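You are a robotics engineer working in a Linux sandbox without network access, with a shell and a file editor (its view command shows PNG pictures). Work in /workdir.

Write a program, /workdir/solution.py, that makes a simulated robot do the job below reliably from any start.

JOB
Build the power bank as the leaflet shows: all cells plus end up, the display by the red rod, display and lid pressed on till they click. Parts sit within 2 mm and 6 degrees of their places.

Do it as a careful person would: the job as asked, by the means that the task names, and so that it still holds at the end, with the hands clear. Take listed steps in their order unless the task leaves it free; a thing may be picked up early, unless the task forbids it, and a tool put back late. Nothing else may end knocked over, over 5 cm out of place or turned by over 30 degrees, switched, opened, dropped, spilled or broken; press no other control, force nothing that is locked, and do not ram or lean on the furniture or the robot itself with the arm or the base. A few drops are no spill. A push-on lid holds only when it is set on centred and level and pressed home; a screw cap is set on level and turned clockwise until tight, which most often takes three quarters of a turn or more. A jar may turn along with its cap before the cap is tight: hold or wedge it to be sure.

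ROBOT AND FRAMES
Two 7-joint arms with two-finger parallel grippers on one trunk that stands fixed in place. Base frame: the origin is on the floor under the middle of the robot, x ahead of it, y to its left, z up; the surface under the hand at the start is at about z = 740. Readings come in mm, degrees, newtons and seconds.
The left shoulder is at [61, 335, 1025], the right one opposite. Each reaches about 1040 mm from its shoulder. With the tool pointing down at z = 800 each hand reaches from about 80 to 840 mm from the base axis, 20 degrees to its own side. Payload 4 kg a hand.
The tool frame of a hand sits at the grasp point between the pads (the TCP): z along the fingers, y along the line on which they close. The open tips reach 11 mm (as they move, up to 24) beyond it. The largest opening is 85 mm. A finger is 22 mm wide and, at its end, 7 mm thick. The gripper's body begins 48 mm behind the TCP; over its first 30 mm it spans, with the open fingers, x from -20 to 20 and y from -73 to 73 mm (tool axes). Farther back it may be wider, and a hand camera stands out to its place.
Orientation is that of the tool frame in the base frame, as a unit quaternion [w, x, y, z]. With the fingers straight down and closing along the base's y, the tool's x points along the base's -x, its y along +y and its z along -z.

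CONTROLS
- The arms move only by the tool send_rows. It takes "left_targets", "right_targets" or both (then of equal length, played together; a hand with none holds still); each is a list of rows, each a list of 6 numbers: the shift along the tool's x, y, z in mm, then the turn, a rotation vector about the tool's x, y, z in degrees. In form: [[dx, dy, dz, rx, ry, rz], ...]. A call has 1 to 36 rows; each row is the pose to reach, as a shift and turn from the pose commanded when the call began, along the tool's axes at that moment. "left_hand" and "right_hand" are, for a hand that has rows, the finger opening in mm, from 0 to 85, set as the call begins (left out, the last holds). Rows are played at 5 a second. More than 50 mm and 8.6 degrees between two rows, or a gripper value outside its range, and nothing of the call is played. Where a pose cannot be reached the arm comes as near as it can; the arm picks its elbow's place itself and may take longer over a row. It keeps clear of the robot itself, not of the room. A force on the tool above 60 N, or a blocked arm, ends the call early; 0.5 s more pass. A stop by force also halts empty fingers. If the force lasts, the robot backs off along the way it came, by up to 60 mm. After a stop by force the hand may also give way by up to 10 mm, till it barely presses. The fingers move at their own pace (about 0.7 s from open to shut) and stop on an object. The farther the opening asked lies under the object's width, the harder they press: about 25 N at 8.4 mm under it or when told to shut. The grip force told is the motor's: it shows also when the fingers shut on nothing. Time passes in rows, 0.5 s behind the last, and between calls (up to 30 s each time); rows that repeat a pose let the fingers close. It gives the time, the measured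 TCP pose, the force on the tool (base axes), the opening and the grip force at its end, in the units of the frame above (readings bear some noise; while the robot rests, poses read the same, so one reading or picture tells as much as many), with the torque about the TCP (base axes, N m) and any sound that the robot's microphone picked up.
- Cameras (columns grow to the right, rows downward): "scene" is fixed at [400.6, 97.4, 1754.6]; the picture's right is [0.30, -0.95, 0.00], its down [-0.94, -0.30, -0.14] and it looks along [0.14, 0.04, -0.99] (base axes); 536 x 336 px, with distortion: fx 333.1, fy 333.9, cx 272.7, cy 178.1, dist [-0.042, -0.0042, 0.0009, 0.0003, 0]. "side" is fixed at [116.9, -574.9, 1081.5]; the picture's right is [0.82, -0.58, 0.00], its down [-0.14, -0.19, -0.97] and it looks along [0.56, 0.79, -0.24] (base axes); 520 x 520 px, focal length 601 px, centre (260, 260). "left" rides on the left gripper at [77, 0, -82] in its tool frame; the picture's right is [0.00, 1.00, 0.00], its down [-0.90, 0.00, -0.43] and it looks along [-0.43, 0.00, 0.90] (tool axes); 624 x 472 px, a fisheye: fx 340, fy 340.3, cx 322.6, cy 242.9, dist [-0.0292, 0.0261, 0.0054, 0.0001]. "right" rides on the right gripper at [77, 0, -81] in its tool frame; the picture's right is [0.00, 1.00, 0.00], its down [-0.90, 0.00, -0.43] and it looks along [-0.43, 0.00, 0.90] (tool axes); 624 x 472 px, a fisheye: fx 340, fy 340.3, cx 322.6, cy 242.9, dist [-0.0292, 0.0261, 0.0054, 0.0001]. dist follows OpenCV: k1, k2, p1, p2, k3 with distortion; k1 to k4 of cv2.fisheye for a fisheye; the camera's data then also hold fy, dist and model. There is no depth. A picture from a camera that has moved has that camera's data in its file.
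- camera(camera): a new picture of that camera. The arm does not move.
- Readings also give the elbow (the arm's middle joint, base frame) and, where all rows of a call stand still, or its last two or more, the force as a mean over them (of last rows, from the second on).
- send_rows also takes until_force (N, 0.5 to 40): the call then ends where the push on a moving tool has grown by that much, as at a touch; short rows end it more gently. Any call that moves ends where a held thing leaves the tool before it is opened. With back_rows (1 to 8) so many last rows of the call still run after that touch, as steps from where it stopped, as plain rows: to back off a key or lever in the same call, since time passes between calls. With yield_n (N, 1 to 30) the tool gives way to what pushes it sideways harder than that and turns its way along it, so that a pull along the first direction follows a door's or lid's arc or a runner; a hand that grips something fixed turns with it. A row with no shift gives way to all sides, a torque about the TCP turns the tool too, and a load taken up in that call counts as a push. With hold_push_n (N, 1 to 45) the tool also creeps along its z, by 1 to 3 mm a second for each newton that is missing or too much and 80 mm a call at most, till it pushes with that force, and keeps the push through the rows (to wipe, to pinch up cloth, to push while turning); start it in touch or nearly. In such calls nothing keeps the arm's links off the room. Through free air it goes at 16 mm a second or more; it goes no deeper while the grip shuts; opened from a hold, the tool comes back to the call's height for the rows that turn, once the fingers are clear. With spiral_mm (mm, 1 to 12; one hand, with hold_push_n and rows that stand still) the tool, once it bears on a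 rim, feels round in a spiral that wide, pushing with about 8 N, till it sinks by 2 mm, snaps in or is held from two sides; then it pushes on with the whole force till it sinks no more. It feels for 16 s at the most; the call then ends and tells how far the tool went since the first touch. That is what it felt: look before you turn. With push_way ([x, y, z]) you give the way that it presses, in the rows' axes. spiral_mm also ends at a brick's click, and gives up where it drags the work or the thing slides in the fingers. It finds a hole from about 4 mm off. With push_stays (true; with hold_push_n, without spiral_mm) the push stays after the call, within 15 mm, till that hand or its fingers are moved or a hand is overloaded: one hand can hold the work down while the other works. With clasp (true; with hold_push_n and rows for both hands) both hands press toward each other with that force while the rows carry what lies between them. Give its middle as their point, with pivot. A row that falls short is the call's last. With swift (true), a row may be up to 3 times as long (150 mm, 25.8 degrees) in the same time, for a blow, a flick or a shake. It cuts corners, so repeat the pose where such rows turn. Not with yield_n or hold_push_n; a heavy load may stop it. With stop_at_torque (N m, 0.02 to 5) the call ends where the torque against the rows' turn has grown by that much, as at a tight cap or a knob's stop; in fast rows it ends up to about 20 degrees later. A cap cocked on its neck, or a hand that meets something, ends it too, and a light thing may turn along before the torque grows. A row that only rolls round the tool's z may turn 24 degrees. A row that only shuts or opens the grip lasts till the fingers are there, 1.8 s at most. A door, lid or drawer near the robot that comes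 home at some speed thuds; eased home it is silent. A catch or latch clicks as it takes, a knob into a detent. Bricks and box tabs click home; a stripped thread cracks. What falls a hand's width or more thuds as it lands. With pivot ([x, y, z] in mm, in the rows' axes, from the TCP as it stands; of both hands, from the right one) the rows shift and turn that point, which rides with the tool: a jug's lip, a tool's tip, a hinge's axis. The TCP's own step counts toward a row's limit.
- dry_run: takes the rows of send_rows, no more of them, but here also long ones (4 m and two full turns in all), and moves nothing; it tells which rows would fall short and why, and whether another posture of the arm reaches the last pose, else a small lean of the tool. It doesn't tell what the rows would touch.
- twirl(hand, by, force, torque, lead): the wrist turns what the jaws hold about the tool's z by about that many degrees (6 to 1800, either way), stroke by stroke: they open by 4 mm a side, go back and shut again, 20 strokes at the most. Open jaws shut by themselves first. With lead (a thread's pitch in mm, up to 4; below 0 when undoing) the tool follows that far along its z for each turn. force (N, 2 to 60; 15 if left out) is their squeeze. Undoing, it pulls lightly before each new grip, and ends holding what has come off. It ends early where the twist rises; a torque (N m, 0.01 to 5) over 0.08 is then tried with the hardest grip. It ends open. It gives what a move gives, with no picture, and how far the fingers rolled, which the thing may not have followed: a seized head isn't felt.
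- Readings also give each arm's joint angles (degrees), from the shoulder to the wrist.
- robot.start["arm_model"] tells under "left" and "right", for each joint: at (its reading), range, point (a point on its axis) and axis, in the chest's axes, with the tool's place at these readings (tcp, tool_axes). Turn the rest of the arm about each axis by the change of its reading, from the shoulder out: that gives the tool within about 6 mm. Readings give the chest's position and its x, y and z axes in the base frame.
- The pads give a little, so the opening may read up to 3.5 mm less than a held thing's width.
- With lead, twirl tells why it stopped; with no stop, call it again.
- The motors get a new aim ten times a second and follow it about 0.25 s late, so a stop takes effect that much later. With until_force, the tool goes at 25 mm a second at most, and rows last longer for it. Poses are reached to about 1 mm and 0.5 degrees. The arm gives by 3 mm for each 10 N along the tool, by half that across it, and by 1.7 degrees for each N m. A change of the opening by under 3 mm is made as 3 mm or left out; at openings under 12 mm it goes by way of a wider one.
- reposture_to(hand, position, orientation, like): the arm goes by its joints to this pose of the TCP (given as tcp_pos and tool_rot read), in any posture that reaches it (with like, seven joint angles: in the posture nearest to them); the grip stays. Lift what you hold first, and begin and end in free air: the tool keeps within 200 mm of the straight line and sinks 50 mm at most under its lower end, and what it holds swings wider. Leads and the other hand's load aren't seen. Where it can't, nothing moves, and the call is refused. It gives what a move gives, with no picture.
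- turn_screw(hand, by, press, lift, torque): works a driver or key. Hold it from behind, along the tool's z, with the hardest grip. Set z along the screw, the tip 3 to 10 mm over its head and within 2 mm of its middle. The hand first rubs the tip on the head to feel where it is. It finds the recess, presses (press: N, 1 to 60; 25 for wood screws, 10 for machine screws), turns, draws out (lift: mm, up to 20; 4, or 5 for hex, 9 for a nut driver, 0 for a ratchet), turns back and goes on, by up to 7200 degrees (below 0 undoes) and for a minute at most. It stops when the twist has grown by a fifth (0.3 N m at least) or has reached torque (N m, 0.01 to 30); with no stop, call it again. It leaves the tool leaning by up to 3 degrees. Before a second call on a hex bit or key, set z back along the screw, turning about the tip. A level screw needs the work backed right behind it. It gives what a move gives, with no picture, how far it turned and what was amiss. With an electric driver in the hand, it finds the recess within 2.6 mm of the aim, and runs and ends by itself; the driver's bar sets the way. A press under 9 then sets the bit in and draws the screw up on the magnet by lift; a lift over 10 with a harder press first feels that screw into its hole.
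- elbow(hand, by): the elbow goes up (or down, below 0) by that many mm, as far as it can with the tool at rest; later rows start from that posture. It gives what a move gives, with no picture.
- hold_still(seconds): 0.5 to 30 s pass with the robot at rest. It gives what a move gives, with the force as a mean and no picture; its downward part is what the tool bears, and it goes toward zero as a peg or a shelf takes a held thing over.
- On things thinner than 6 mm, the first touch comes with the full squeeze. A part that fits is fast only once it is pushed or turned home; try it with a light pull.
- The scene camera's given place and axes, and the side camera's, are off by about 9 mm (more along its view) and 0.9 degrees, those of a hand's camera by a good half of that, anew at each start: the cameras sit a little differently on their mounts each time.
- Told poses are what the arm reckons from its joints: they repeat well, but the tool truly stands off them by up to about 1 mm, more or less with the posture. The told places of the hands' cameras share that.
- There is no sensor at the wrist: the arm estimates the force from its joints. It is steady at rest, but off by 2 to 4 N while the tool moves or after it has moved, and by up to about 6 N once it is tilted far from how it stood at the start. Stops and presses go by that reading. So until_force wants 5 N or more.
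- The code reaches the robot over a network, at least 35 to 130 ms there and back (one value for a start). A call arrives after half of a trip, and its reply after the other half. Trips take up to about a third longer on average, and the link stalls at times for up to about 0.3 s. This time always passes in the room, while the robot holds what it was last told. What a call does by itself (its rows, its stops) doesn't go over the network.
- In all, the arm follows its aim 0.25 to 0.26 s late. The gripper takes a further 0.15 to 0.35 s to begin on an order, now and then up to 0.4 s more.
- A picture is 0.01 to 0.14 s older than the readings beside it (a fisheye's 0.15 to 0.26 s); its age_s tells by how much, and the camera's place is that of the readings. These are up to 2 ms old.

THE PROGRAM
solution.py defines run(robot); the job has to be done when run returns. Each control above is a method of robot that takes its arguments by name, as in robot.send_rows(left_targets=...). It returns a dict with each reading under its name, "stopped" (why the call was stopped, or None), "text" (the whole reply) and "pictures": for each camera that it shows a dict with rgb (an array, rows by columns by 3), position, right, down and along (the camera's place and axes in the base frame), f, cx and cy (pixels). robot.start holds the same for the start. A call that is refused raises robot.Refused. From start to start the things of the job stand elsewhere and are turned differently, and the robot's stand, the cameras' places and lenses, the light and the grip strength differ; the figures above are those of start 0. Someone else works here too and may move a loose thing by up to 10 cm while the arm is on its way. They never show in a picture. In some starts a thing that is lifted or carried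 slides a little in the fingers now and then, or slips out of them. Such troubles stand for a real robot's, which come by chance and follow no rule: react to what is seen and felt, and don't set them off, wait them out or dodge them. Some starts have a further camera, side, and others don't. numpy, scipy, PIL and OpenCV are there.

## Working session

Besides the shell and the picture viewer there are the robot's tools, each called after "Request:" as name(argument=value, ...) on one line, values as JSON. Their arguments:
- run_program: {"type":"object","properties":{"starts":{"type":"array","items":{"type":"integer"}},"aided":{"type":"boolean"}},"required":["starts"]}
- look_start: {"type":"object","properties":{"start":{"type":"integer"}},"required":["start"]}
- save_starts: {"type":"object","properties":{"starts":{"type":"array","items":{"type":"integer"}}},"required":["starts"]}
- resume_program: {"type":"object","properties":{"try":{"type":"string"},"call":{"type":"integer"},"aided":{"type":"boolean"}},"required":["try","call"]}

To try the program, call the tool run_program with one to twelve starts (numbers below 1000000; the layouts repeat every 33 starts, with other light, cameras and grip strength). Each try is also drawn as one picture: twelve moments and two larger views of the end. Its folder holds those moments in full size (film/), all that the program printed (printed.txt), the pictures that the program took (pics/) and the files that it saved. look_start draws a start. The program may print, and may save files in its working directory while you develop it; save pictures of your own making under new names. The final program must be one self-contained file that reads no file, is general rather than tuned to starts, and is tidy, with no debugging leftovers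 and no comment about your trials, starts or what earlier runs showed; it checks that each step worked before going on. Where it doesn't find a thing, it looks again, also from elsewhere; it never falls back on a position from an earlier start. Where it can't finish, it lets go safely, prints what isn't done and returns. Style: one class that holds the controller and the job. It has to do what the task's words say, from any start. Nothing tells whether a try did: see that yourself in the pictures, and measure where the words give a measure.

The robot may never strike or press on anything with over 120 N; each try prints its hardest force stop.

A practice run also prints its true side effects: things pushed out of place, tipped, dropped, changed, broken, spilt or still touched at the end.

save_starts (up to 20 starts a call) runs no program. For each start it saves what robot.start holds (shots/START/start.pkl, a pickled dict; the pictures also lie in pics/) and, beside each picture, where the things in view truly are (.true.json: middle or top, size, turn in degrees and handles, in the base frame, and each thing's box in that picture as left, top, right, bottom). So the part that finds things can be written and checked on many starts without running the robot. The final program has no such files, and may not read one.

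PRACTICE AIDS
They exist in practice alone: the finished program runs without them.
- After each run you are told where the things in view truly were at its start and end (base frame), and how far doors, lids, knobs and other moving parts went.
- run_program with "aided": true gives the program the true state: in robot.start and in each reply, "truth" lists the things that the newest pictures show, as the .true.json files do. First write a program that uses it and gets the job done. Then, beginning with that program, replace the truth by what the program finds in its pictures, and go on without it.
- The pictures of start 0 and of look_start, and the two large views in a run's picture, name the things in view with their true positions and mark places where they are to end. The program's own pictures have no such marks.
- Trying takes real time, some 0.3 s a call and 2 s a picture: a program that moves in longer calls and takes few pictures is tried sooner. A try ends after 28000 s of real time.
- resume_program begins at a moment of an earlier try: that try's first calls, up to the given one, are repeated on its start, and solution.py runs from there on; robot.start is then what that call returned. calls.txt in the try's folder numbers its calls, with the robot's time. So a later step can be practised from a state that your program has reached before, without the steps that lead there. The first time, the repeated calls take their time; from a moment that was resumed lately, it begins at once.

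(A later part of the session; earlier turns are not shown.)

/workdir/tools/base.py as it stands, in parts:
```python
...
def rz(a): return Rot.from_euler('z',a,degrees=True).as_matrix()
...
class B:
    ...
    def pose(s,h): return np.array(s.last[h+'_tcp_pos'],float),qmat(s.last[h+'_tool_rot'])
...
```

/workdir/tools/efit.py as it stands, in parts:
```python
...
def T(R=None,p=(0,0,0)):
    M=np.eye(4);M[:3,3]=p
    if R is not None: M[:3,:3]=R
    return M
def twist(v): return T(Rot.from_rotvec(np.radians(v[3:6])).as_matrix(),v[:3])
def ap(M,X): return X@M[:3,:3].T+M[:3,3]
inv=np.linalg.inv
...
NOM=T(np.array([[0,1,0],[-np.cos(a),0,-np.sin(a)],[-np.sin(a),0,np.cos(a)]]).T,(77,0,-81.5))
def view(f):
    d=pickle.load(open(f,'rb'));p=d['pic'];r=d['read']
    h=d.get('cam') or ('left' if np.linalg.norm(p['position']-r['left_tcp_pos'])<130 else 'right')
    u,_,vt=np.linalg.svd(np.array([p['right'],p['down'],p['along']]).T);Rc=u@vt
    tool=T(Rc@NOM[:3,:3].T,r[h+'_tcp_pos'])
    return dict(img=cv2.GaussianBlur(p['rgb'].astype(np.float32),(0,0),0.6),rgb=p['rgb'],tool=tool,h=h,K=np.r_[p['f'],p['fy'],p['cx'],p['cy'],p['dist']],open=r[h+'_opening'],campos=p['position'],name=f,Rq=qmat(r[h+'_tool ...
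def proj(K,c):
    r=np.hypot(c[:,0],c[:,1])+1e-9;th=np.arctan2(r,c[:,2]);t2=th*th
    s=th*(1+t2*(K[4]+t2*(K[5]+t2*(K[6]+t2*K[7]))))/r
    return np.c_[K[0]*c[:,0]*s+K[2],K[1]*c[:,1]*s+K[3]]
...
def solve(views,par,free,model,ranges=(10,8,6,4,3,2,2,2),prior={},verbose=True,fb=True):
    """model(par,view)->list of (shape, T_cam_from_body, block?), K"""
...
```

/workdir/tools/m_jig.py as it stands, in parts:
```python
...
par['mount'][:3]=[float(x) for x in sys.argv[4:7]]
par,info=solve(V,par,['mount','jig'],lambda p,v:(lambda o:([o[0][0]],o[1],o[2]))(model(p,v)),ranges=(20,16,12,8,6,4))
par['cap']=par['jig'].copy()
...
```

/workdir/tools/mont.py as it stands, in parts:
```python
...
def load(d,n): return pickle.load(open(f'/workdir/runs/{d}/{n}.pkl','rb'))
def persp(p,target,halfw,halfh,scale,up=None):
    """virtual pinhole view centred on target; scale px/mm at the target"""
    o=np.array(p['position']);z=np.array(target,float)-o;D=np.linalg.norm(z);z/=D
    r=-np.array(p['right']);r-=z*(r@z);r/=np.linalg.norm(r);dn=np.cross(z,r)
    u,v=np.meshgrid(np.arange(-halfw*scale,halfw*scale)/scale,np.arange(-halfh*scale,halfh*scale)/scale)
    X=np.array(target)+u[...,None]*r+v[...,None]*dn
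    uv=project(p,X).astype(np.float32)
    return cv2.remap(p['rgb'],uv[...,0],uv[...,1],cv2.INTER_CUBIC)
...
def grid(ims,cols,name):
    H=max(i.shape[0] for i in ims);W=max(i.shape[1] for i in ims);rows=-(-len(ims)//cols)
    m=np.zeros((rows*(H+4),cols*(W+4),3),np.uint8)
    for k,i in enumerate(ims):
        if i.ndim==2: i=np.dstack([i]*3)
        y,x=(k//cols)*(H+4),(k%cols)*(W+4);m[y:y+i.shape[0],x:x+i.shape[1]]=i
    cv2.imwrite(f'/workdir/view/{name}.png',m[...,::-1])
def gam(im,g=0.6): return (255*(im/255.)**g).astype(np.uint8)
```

View /workdir/view/a.png

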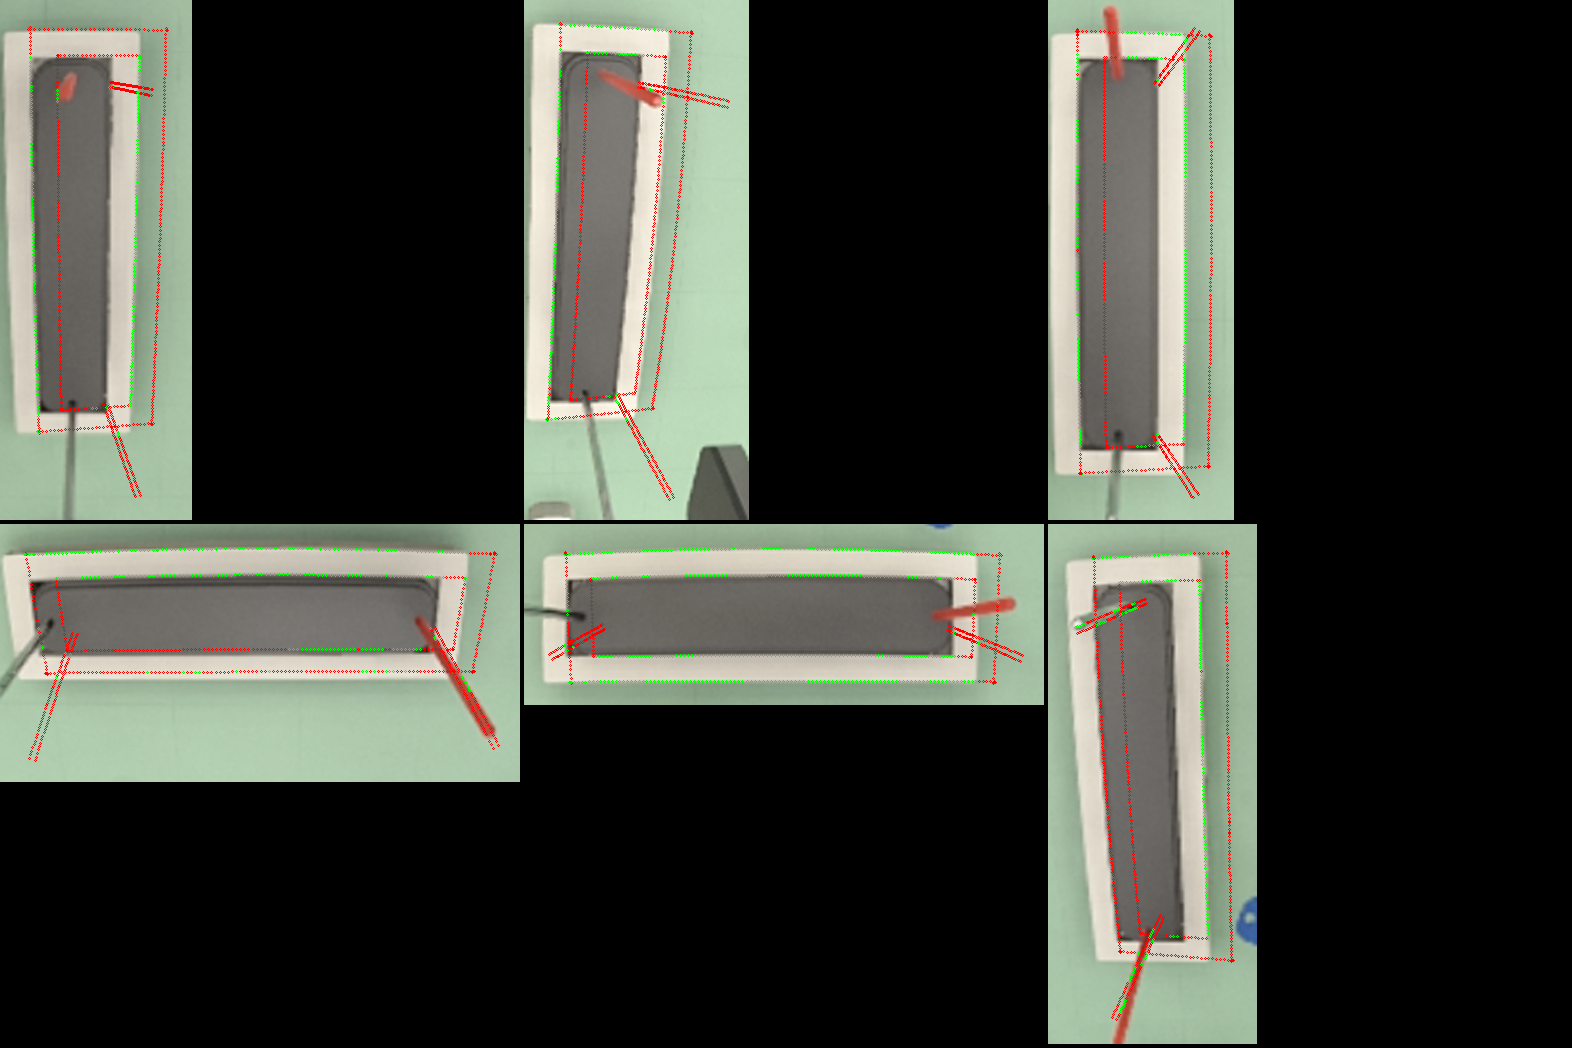

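```bash
cd /workdir/tools; sed -i 's/^for v in V: print.*$//' m_jig.py; sed -i 's/ranges=(20,16,12,8,6,4))/ranges=(8,8,6,6,4),prior=dict(jig=[1,1,1,.01,.01,.01],mount=[9,9,9,.3,.3,.3]))/' m_jig.py;  python3 m_jig.py 007_start0 570 130 -4 4 5
```

```text
n 8859 mad px 0.428 inl 0.63
   mount [-4.38  3.97  6.34  0.21  0.62  0.07]
   jig [-0.78  0.48  1.16  0.   -0.    0.  ]
n 11621 mad px 0.258 inl 0.77
   mount [-4.5   4.83  7.09  0.33  0.68 -0.04]
   jig [-0.77  0.56  2.61 -0.55  0.05  0.12]
   cap [-0.22  1.8   1.16  1.07 -1.31 -0.31]
   dim [82.93 24.54  3.39 73.32 14.72 -1.37]
   rod [65.51  1.42]
n 11547 mad px 0.253 inl 0.76
   mount [-4.45  4.58  8.97  0.64  1.15  0.02]
   jig [-0.77  0.57  2.58 -0.55 -0.04  0.1 ]
   cap [-0.3   2.53  1.16  1.62 -1.23 -0.28]
   dim [82.89 24.53  2.79 73.15 14.7  -1.09]
   rod [65.26  1.44]
   K [-0.83  2.82 -2.09  1.41]
```

View /workdir/view/a.png

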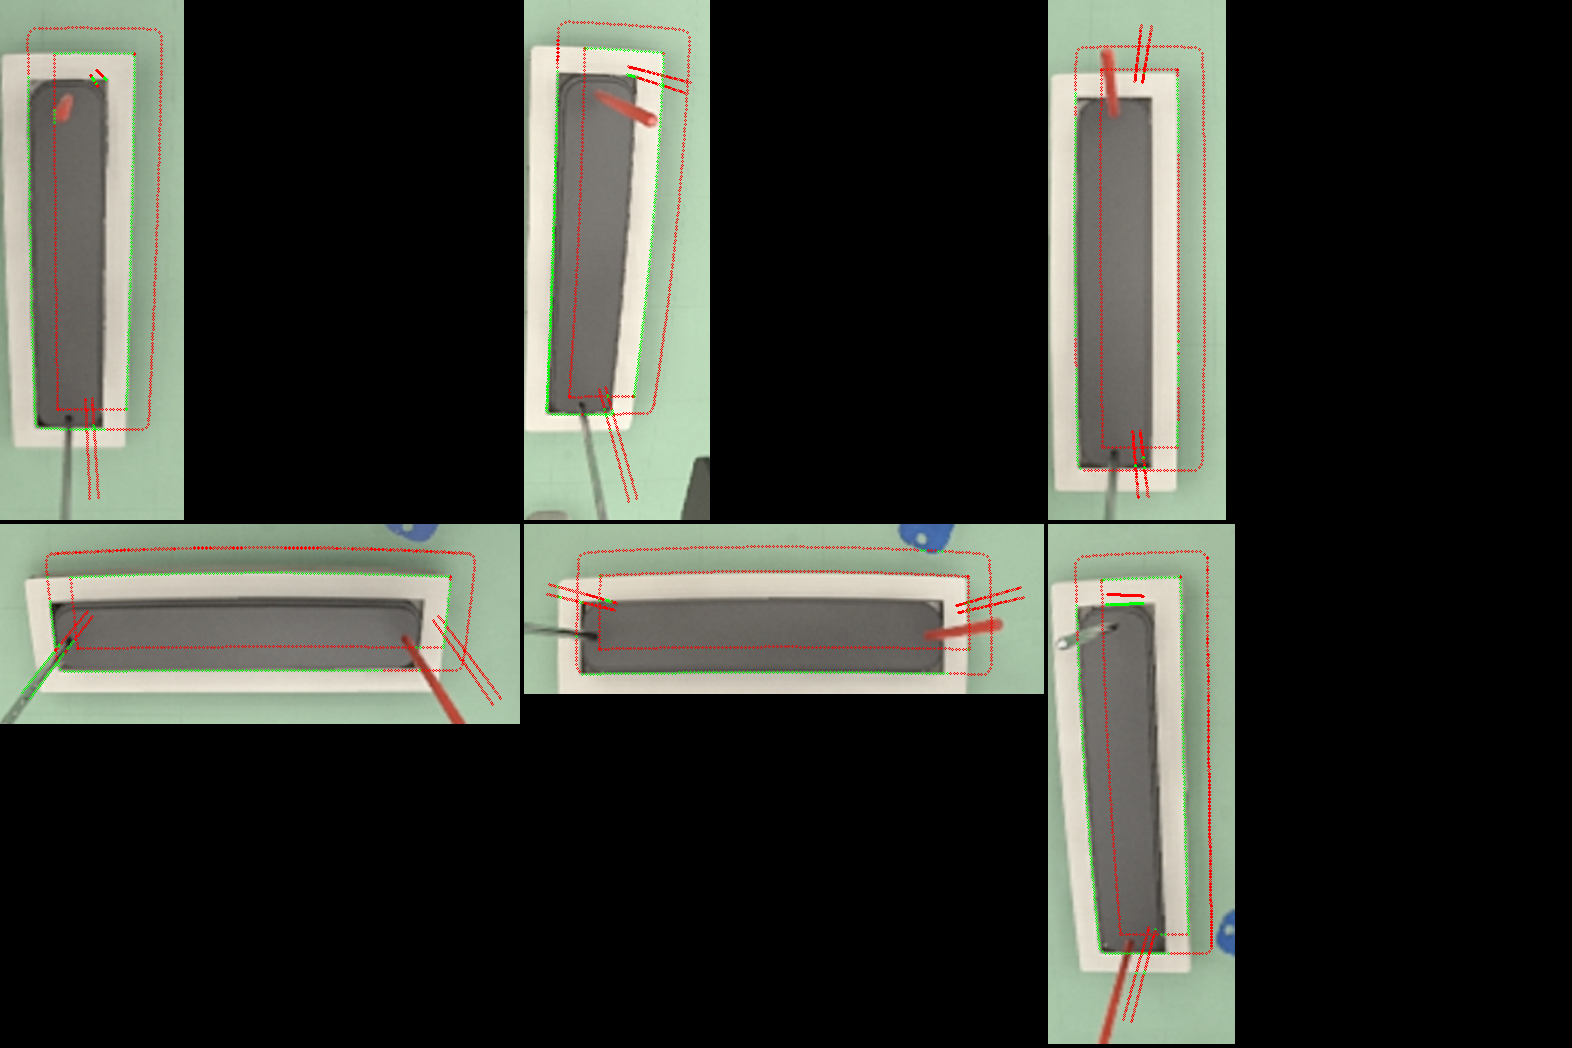

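```bash
cd /workdir/tools; python3 m_jig.py 007_start0 570 130 5.5 -5.5 4; python3 m_jig.py 007_start1 570 130 0 0 0 | tail -7;  python3 m_jig.py 007_start7 620 130 0 0 0 | tail -7; python3 m_jig.py 007_start0 570 130 5.5 -5.5 4 >/dev/null
```

```text
n 8867 mad px 0.37 inl 0.7
   mount [ 5.86 -4.99  4.13  0.33  0.56  0.01]
   jig [-0.71  0.5  -0.96  0.    0.    0.01]
n 11628 mad px 0.215 inl 0.92
   mount [ 6.15 -5.37  6.01  0.27  0.48 -0.13]
   jig [-0.64  0.53 -0.41  0.29  0.09  0.12]
   cap [-0.7   0.54 -0.96  0.04  0.07  0.14]
   dim [82.8  24.45  2.59 73.12 14.71 -0.24]
   rod [65.41  1.69]
n 11519 mad px 0.214 inl 0.92
   mount [ 6.19 -5.25  6.31 -0.07  0.56 -0.13]
   jig [-0.65  0.52 -0.49  0.29  0.09  0.13]
   cap [-0.69  0.55 -0.96  0.05  0.06  0.15]
   dim [82.83 24.45  2.56 73.12 14.7  -0.26]
   rod [65.38  1.69]
   K [-0.03  0.51  2.15 -0.47]
n 11531 mad px 0.186 inl 0.92
   mount [ 1.7  -3.56 -2.08  0.28  0.38  0.37]
   jig [ 0.21 -0.03 -0.2   0.08  0.02  0.09]
   cap [ 0.47 -0.13 -0.52 -0.07 -0.19  0.13]
   dim [83.21 24.73  3.33 73.   14.42  0.03]
   rod [65.52  1.58]
   K [-0.38  1.07 -1.37  0.16]
n 11555 mad px 0.226 inl 0.86
   mount [-3.67  3.36 -5.68 -0.49 -0.25  0.17]
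   jig [ 0.06 -0.35 -0.04 -0.5   0.15  0.02]
   cap [-0.25 -0.25 -0.09  0.01  0.2   0.07]
   dim [83.06 24.62  3.   73.1  14.55  9.9 ]
   rod [65.56  1.68]
   K [ 0.22  0.88  1.59 -0.29]
```

View /workdir/view/a.png

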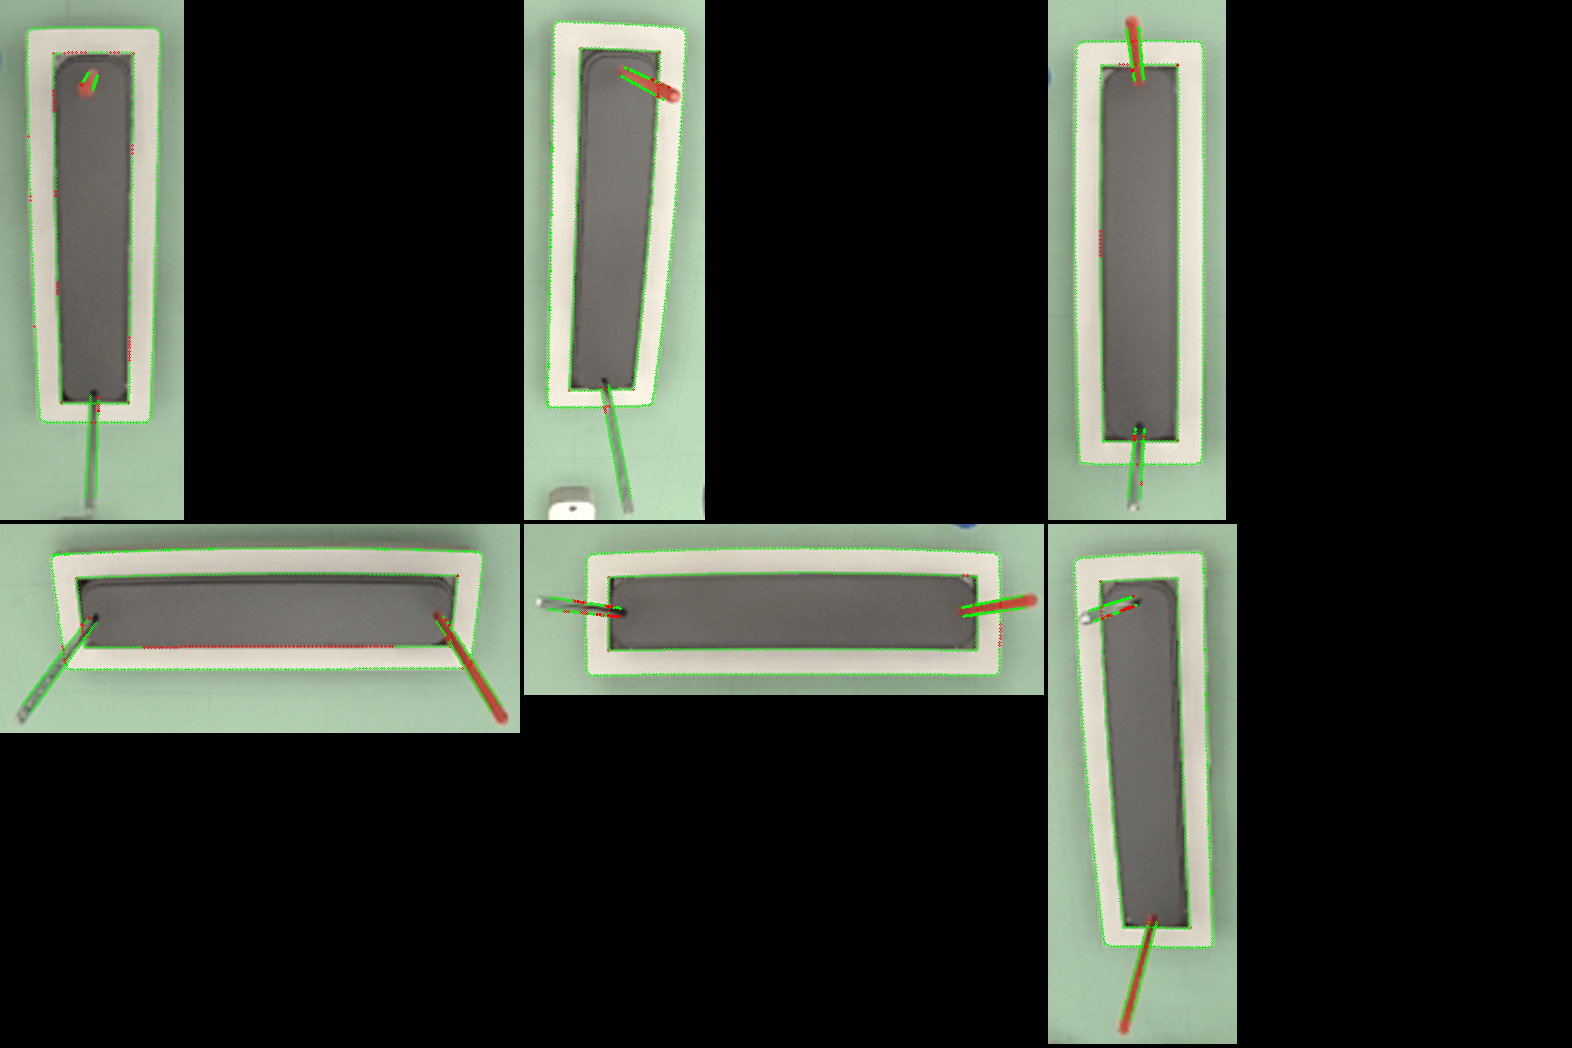

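```bash
cd /workdir/tools; python3 -c "
from efit import *
ims=[]
for n in ('F85','F40','F25','F00'):
    v=view(f'../runs/007_start0/{n}.pkl');ims.append(cv2.resize(gam(v['rgb'][200:,:],.6),None,fx=1.3,fy=1.3,interpolation=cv2.INTER_CUBIC))
for n in ('F85','F25'):
    v=view(f'../runs/007_start7/{n}.pkl');ims.append(cv2.resize(gam(v['rgb'][200:,:],.6),None,fx=1.3,fy=1.3,interpolation=cv2.INTER_CUBIC))
grid(ims,2,'a')
"
```

```text
(no output)
```

View /workdir/view/a.png

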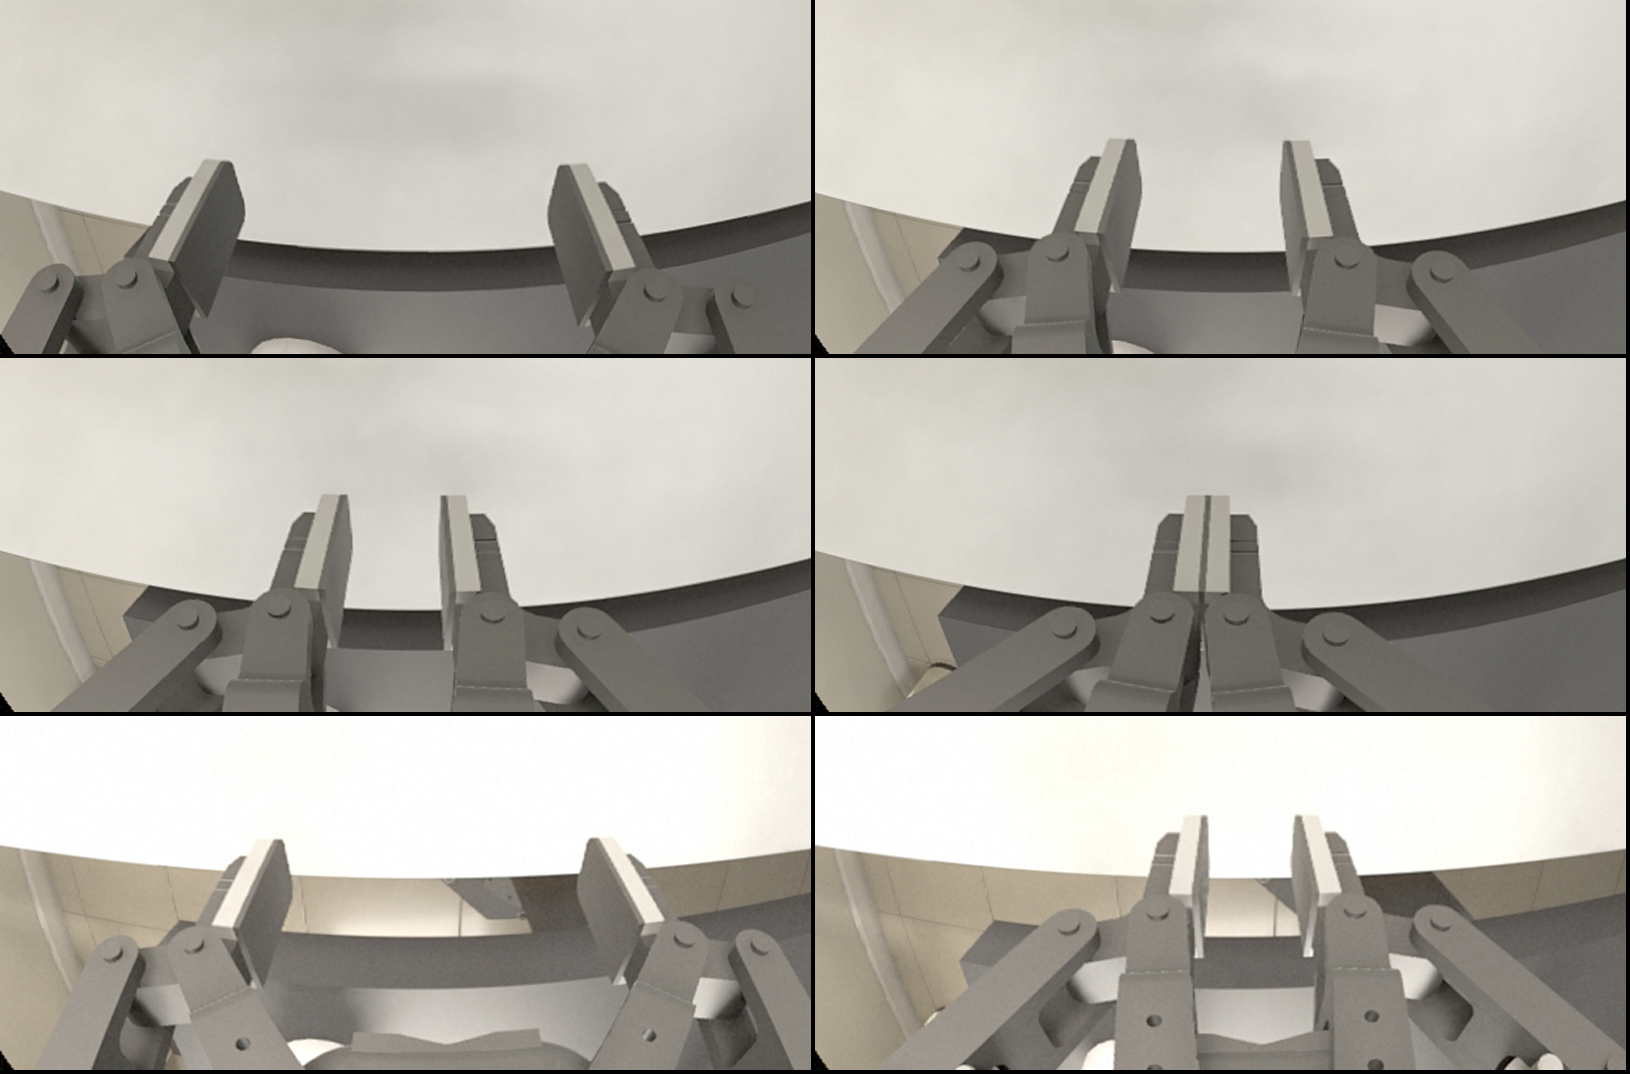

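```bash
cd /workdir/tools; cat > m_cal.py <<'E'
from efit import *
import itertools
JIG=[(0,0,83,24.6,2.5,-10,0,'t'),(0,0,73.1,14.6,.2,-5,0,'th')]
def cal(V,cap,m0=None):
    B=T(rz(-90),[cap[0],cap[1],757])
    def model(p,v):
        m=NOM@twist(p['mount']);C=inv(v['tool']@m)
        return [(JIG,C@B@twist(p['jig']),1)],v['K'],m
    best=None
    for m in ([m0] if m0 is not None else [[a,b,0,0,0,0] for a in(-6,0,6) for b in(-6,0,6)]):
        par,info=solve(V,dict(mount=m,jig=np.zeros(6)),['mount','jig'],model,ranges=(8,6,4,3,2,2),prior=dict(jig=[2,2,2,.01,.01,1],mount=[9,9,9,1,1,1]),verbose=False)
        s=np.mean(np.concatenate([(np.abs(r[4])<.6)&(r[5]>10) for r in info]))
        if best is None or s>best[0]: best=(s,par)
    return best
if __name__=='__main__':
  out={}
  for run,cap in(('007_start0',(570,130)),('007_start1',(570,130)),('007_start7',(620,130))):
    for h in 'LR':
        V=[view(f) for f in sorted(glob.glob(f'/workdir/runs/{run}/{h}*.pkl'))]
        s,p=cal(V,cap);print(run,h,round(s,2),p['mount'],p['jig']);out[run,h]=p['mount']
        for sub in ([[1,12,8,9],[1,12,8,9,4,5],[0,7,11]] if h=='L' else [[0,2,5,7],[0,4,7]]):
            s,q=cal([V[i] for i in sub],cap,p['mount']);print('    ',sub,q['mount']-p['mount'])
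  pickle.dump(out,open('mounts.pkl','wb'))
E
python3 m_cal.py
```

```text
007_start0 L 0.93 [ 5.8  -5.12  5.66  0.33  0.58 -0.17] [-0.69  0.52 -0.58  0.    0.    0.2 ]
     [1, 12, 8, 9] [-0.49 -0.1  -0.26 -0.08  0.1   0.03]
     [1, 12, 8, 9, 4, 5] [-0.47  0.12  0.06  0.01  0.08  0.09]
     [0, 7, 11] [ 0.37 -1.26 -0.76 -0.3  -0.07  0.04]
007_start0 R 0.93 [ 2.    2.71 -3.53 -1.    0.13  0.21] [-0.31  0.29 -0.23 -0.    0.    0.07]
     [0, 2, 5, 7] [ 0.57  0.22  0.37  0.09 -0.05 -0.33]
     [0, 4, 7] [ 0.83 -0.09 -0.14 -0.03 -0.31  0.48]
007_start1 L 0.94 [ 1.53 -3.42 -2.8   0.08  0.23  0.37] [ 0.21 -0.03 -0.19  0.   -0.    0.1 ]
     [1, 12, 8, 9] [ 0.07 -0.05 -0.21 -0.02  0.02 -0.23]
     [1, 12, 8, 9, 4, 5] [ 0.43  0.45 -0.05  0.1  -0.08 -0.09]
     [0, 7, 11] [-0.49  0.12 -0.17  0.    0.08  0.1 ]
007_start1 R 0.93 [-3.48 -3.11  8.8   0.8  -0.21 -0.1 ] [ 1.02  0.37  1.59 -0.   -0.    0.01]
     [0, 2, 5, 7] [-0.22 -0.21 -0.28 -0.07  0.03  0.15]
     [0, 4, 7] [-0.33 -0.5   1.28  0.03  0.1  -0.05]
007_start7 L 0.9 [-4.13  3.65 -5.22 -0.17 -0.3   0.15] [-0.   -0.36  0.12 -0.    0.    0.07]
     [1, 12, 8, 9] [ 0.12 -0.42 -0.11 -0.1  -0.01 -0.  ]
     [1, 12, 8, 9, 4, 5] [-0.24  0.77  0.23  0.17  0.06 -0.05]
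     [0, 7, 11] [-1.02  0.42  0.13  0.09  0.22  0.13]
007_start7 R 0.92 [ 1.89 -1.35  8.28  0.08 -0.35 -0.01] [-1.59 -0.2   0.33 -0.    0.    0.35]
     [0, 2, 5, 7] [-0.65  0.27 -0.02  0.03  0.1   0.3 ]
     [0, 4, 7] [-0.48  0.16  0.01  0.08  0.2  -0.27]
```

```bash
cd /workdir/tools; cat > m_res.py <<'E'
from efit import *
from m_cal import JIG
M=pickle.load(open('mounts.pkl','rb'))
for run,cap in(('007_start0',(570,130)),('007_start1',(570,130)),('007_start7',(620,130))):
    V=[view(f) for f in sorted(glob.glob(f'/workdir/runs/{run}/L*.pkl'))]
    B=T(rz(-90),[cap[0],cap[1],757]);m=NOM@twist(M[run,'L'])
    print(run)
    for v in V:
        def model(p,v): return [(JIG,inv(v['tool']@m)@B@twist(p['jig']),1)],v['K'],m
        par,info=solve([v],dict(jig=np.zeros(6)),['jig'],model,ranges=(4,3,2,2),prior=dict(jig=[2,2,2,.01,.01,1]),verbose=False)
        print('  ',v['tool'][:3,3],par['jig'][[0,1,2,5]],np.median(np.abs(info[0][4])).round(2))
E
python3 m_res.py
```

```text
007_start0
   [570.2 130.1 950.1] [-0.96  0.72 -1.24  0.14] 0.14
   [610.  129.6 900.4] [-0.51  0.42 -0.7   0.23] 0.22
   [530.1 130.  900.3] [-0.87  0.48 -0.43  0.18] 0.21
   [569.9  89.9 900.2] [-0.58  0.5  -0.61  0.21] 0.17
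   [570.3 169.4 920. ] [-0.91  0.57 -0.83  0.2 ] 0.2
   [570.2  99.8 920.7] [-0.65  0.57 -0.71  0.19] 0.17
   [569.4 130.5 949.9] [-0.91  0.4  -0.45  0.23] 0.1
   [570.  130.1 900.5] [-0.79  0.3  -0.58  0.16] 0.19
   [510.  129.6 900.2] [-0.46  0.72 -0.71  0.23] 0.2
   [600.2 130.5 930. ] [-0.65  0.59 -0.54  0.18] 0.29
   [570.  130.1 950.2] [-0.64  0.8  -0.61  0.21] 0.1
   [570.3 129.9 900.7] [-0.63  0.54 -0.75  0.21] 0.18
   [609.8 130.5 950.4] [-0.78  0.48 -0.55  0.2 ] 0.17
   [569.9  99.9 920.5] [-0.35  0.36 -0.32  0.21] 0.17
   [570.2 160.2 920.3] [-0.46  0.49 -1.16  0.2 ] 0.18
007_start1
   [570.3 129.7 949.6] [ 0.28 -0.08 -0.43  0.07] 0.2
   [610.2 130.3 899.9] [0.21 0.13 0.09 0.1 ] 0.16
   [530.6 129.8 899.9] [ 0.15  0.08 -0.18  0.09] 0.2
   [570.1  90.1 900. ] [ 0.28 -0.16 -0.06  0.08] 0.19
   [570.4 170.  920.2] [ 0.08 -0.09 -0.28  0.08] 0.15
   [570.3  99.7 920. ] [ 0.45 -0.01  0.07  0.09] 0.18
   [570.4 130.3 949.8] [ 0.18  0.12 -0.02  0.08] 0.24
   [570.3 130.  899.6] [ 0.4  -0.06 -0.11  0.16] 0.18
   [510.2 129.8 899.5] [ 0.21 -0.02 -0.2   0.28] 0.17
   [599.8 129.8 929.7] [ 0.48 -0.12 -0.23  0.04] 0.14
   [569.8 130.1 949.7] [ 0.1  -0.06 -0.06  0.07] 0.22
   [570.6 130.  899.5] [ 0.21 -0.   -0.06  0.1 ] 0.18
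   [609.9 130.3 949.6] [ 0.14  0.04 -0.23  0.09] 0.21
   [569.9 100.2 919.6] [ 0.15 -0.18 -0.1   0.12] 0.16
   [569.6 160.4 919.9] [-0.    0.   -0.16  0.08] 0.17
007_start7
   [619.9 129.4 950.1] [ 0.1  -0.34  0.26  0.03] 0.17
   [659.9 129.7 900.2] [ 0.05 -0.16  0.68  0.01] 0.2
   [579.8 129.7 899.6] [-0.17 -0.46  0.18  0.08] 0.2
   [619.3  89.8 899.9] [-0.02 -0.41 -0.18  0.09] 0.18
   [620.2 169.5 920.2] [-0.31 -0.33  0.35  0.15] 0.17
   [620.   99.5 919.8] [ 0.07 -0.38  0.23  0.05] 0.17
   [619.9 129.5 950. ] [ 0.27 -0.36  0.62  0.01] 0.18
   [620.4 129.6 900.4] [-0.04 -0.33  0.39  0.14] 0.25
   [560.3 129.8 900.1] [-0.15 -0.28  0.01  0.14] 0.14
   [649.5 130.1 930. ] [ 0.01 -0.17  0.18  0.3 ] 0.17
   [620.2 129.9 950.3] [-0.03 -0.34  0.    0.07] 0.11
   [619.7 129.9 900.3] [ 0.08 -0.52 -0.1   0.01] 0.16
   [659.9 129.9 950.1] [ 0.16 -0.47 -0.32  0.06] 0.14
   [620.3  99.6 920. ] [ 0.39 -0.36  0.54 -0.01] 0.17
   [620.1 159.9 920.1] [ 0.14 -0.23 -0.26  0.07] 0.22
```

```bash
cd /workdir/tools; cat > m_ortho.py <<'E'
from efit import *
M=pickle.load(open('mounts.pkl','rb'))
def camT(v,run='007_start0'): return v['tool']@NOM@twist(M[run,v['h'][0].upper()])
def ortho(v,B,z,hw,hh,s,run='007_start0',g=.7):
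    u,w=np.meshgrid((np.arange(2*hw*s)+.5)/s-hw,hh-(np.arange(2*hh*s)+.5)/s)
    X=np.c_[u.ravel(),w.ravel(),np.full(u.size,z)]
    uv=proj(v['K'],ap(inv(camT(v,run))@B,X)).astype(np.float32).reshape(*u.shape,2)
    im=gam(cv2.remap(v['rgb'],uv[...,0],uv[...,1],cv2.INTER_CUBIC),g)
    for x in range(-hw//10*10,hw,10):
        cv2.line(im,(int((x+hw)*s),0),(int((x+hw)*s),10),(255,0,0),1);cv2.putText(im,str(x),(int((x+hw)*s)+2,22),0,.4,(255,0,0))
    for y in range(-hh//5*5,hh,5): cv2.line(im,(0,int((hh-y)*s)),(10 if y else 25,int((hh-y)*s)),(255,0,0),1)
    return im
if __name__=='__main__':
    d='/workdir/runs/005_start0/'
    L=[('blu1',(673,40,746),159,1.6),('blu1',(673,40,746),159,13),('lid0',(482,420,746),-23,9),('gry1',(742,414,746),160,18),('grn1',(680,-85,753),-90,1.6)]
    grid([ortho(view(d+n+'.pkl'),T(rz(y),p),z,78,16,10) for n,p,y,z in L],1,'a')
E
python3 m_ortho.py
```

```text
(no output)
```

View /workdir/view/a.png

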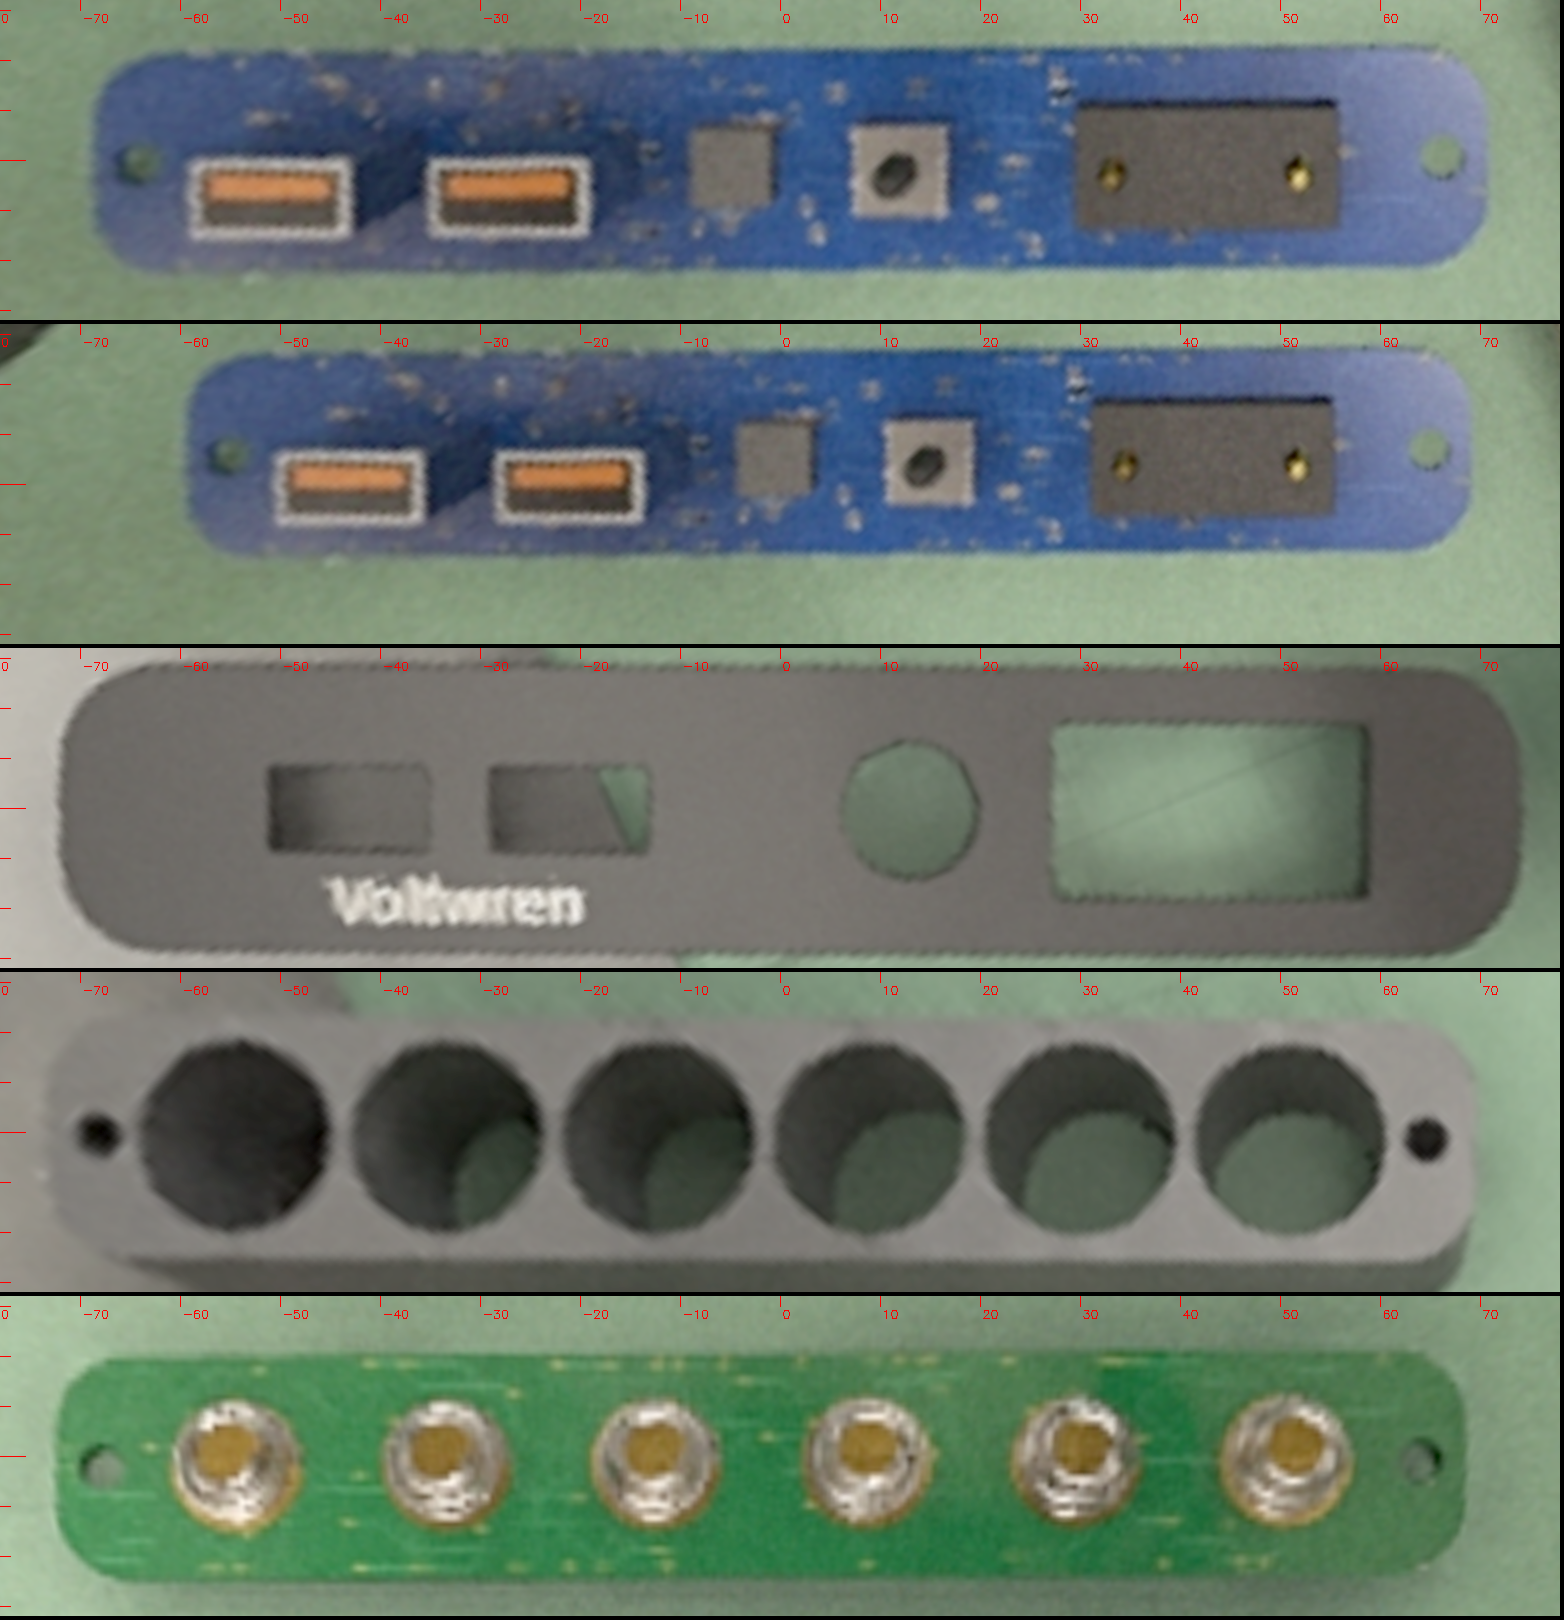

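```bash
cd /workdir/tools; df -h /workdir | tail -1; cat > m_parts.py <<'E'
from efit import *
M=pickle.load(open('mounts.pkl','rb'))
d='/workdir/runs/005_start0/'
def run(names,pose,dims,shape,zp=.3,ranges=(8,6,4,3)):
    V=[view(d+n+'.pkl') for n in names];B=T(rz(pose[3]),pose[:3])
    def model(p,v):
        m=NOM@twist(M['007_start0',v['h'][0].upper()]);i=[w['name'] for w in V].index(v['name'])
        return [(shape(p['d']),inv(v['tool']@m)@B@twist(p[f'p{i}']),1)],v['K'],m
    par={f'p{i}':np.zeros(6) for i in range(len(V))};fr=list(par);par['d']=dims
    pr={k:[3,3,zp,.1,.1,2] for k in fr}
    par,info=solve(V,par,fr,model,ranges=ranges,prior=pr,verbose=False)
    par,info=solve(V,par,['d']+fr,model,ranges=(3,2,2,2),prior=dict(pr,d=1.),verbose=False)
    print(names,par['d'],[par[k][:3] for k in fr]);return V,info
C=lambda x,r,z,m='th',z0=0:(x,0,r,r,r,z0,z,m)
run(['wht0','wht1','wht2'],(580,345,746,-90),[70.5,12,7.5,12,65.5,2.1,20.8,4.6],lambda d:[(0,0,d[0],d[1],d[2],0,d[3],'tbs'),C(d[4],d[5],d[3]),C(-d[4],d[5],d[3])]+[C(d[6]*k,d[7],d[3]) for k in np.arange(-2.5,3)])
run(['gry1','leaf0' ][:1],(742,414,746,160),[70.5,12,7.5,18,65.5,2.1,20.8,9.4],lambda d:[(0,0,d[0],d[1],d[2],0,d[3],'tbs'),C(d[4],d[5],d[3]),C(-d[4],d[5],d[3])]+[C(d[6]*k,d[7],d[3]) for k in np.arange(-2.5,3)],zp=2)
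run(['grn1','grn2'],(680,-85,753,-90),[70,11,7,65.5,2.1,20.8,6.3],lambda d:[(0,0,d[0],d[1],d[2],0,1.6,'t'),C(d[3],d[4],1.6),C(-d[3],d[4],1.6)]+[C(d[5]*k,d[6],1.6) for k in np.arange(-2.5,3)],zp=2)
run(['lid0','lid1','lid2'],(482,420,746,-23),[73,14.5,9,9,6.5,-44,-22,8.1,4.3,12,6.9,42,15.7,8.7,70.5,12],lambda d:[(0,0,d[0],d[1],d[2],d[4],d[3],'tbo'),(d[5],0,d[7],d[8],.2,0,d[3],'th'),(d[6],0,d[7],d[8],.2,0,d[3],'th'),C(d[9],d[10],d[3]),(d[11],0,d[12],d[13],.2,0,d[3],'th'),(0,0,d[14],d[15],7,0,6,'b')])
run(['blu1','blu2'],(673,40,746,159),[70,11,7,65.5,2.1,-44,-22,7.5,3.7,13,12,4.5,4.5,42,13,6,4.5,1.8,8],lambda d:[(0,0,d[0],d[1],d[2],0,1.6,'t'),C(d[3],d[4],1.6),C(-d[3],d[4],1.6),(d[5],0,d[7],d[8],.2,1.6,d[9],'to'),(d[6],0,d[7],d[8],.2,1.6,d[9],'to'),(d[10],0,d[11],d[11],.2,1.6,d[12],'to'),(d[13],0,d[14],d[15],.2,1.6,d[16],'tbo'),C(d[10],d[17],d[18],'ts',4.5)])
run(['dsp2','dsp3'],(760,-113,746,109),[15,8,8,14.3,7.3],lambda d:[(0,0,d[0],d[1],.3,0,d[2],'tbs'),(0,0,d[3],d[4],.2,0,d[2],'th')],zp=1)
run(['slv1','slv2'],(730,292,746,-133),[73,14.5,9,1.3],lambda d:[(0,0,d[0],d[1],d[2],0,88,'t'),(0,0,d[0]-d[3],d[1]-d[3],d[2]-d[3],0,88,'th')],zp=2)
run(['blu1','blu2'],(645,91,746,0),[6,11,7.5,1.5],lambda d:[C(0,d[0],d[1],'tso',1.5),C(0,d[2],d[3],'b')],zp=1)
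run(['cel1','cel2'],(510,-85,746,0),[9.2,65,7,13,10],lambda d:[C(0,d[0],d[1],'tso',10),C(0,d[2],d[1]),C(0,d[3],d[4],'tbs')],zp=1)
E
python3 m_parts.py; python3 -c "
from mont import *
import pickle
ims=[]
for s,t in((2,(419,-6,749)),(4,(430,61,749)),(29,(472,112,749)),(32,(416,104,749)),(8,(408,410,754)),(26,(724,-166,751)),(32,(718,-121,746)),(9,(659,-171,751))):
    st=pickle.load(open(f'../shots/{s}/start.pkl','rb'))['pictures']
    w=100 if s in(8,26,9) else 50
    ims.append(np.vstack([persp(st[c],t,w,w*.75,200/w)[::(1 if c=='side' else 1),::(-1 if c=='side' else 1)][::(-1 if c=='side' else 1)] for c in (('left' if t[1]>0 else 'right'),'side')]))
grid(ims,4,'a')
"
```

```text
/dev/vda        252G  1.8G   80G   3% /
['wht0', 'wht1', 'wht2'] [70.68 12.05  7.55 11.92 65.72  2.16 20.89  4.53] [array([1.67, 1.24, 1.58]), array([-0.87,  0.79,  0.01]), array([-1.14, -0.33, -0.65])]
['gry1'] [70.3  11.97  7.68 18.36 65.39  2.05 20.79  9.46] [array([-0.79, -1.48,  1.92])]
['grn1', 'grn2'] [69.9  11.17  7.42 65.57  2.1  20.82  6.47] [array([-1.88, -1.43,  1.09]), array([ 0.59, -0.32,  0.47])]
['lid0', 'lid1', 'lid2'] [ 73.06  14.56  10.24   8.97   6.5  -44.15 -22.12   7.94   4.2   12.17   6.8   42.13  15.82   8.57  70.49  11.81] [array([ 1.08, -0.21,  0.25]), array([-0.07,  0.33, -0.33]), array([ 0.02,  0.38, -0.54])]
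['blu1', 'blu2'] [ 69.8   11.04   7.35  65.44   2.24 -43.9  -22.     7.4    3.74  13.31  11.87   4.57   5.25  41.86  12.99   5.82   5.1    1.81   8.34] [array([ 1.04, -0.03, -0.03]), array([ 1.3 , -0.19, -0.68])]
['dsp2', 'dsp3'] [15.29  7.31  8.33 14.4   7.29] [array([ 0.32, -0.53, -1.18]), array([ 0.15, -0.1 , -0.62])]
['slv1', 'slv2'] [73.04 14.66  9.99  1.55] [array([-2.45,  0.52, -1.43]), array([-1.23,  2.78, -2.18])]
['blu1', 'blu2'] [5.95 9.75 7.12 1.5 ] [array([-0.97,  0.16, -0.19]), array([-1.31,  0.28, -0.78])]
['cel1', 'cel2'] [ 9.07 65.33  7.42 12.73 10.31] [array([ 0.73,  0.04, -1.45]), array([ 2.2 , -0.07, -2.1 ])]
```

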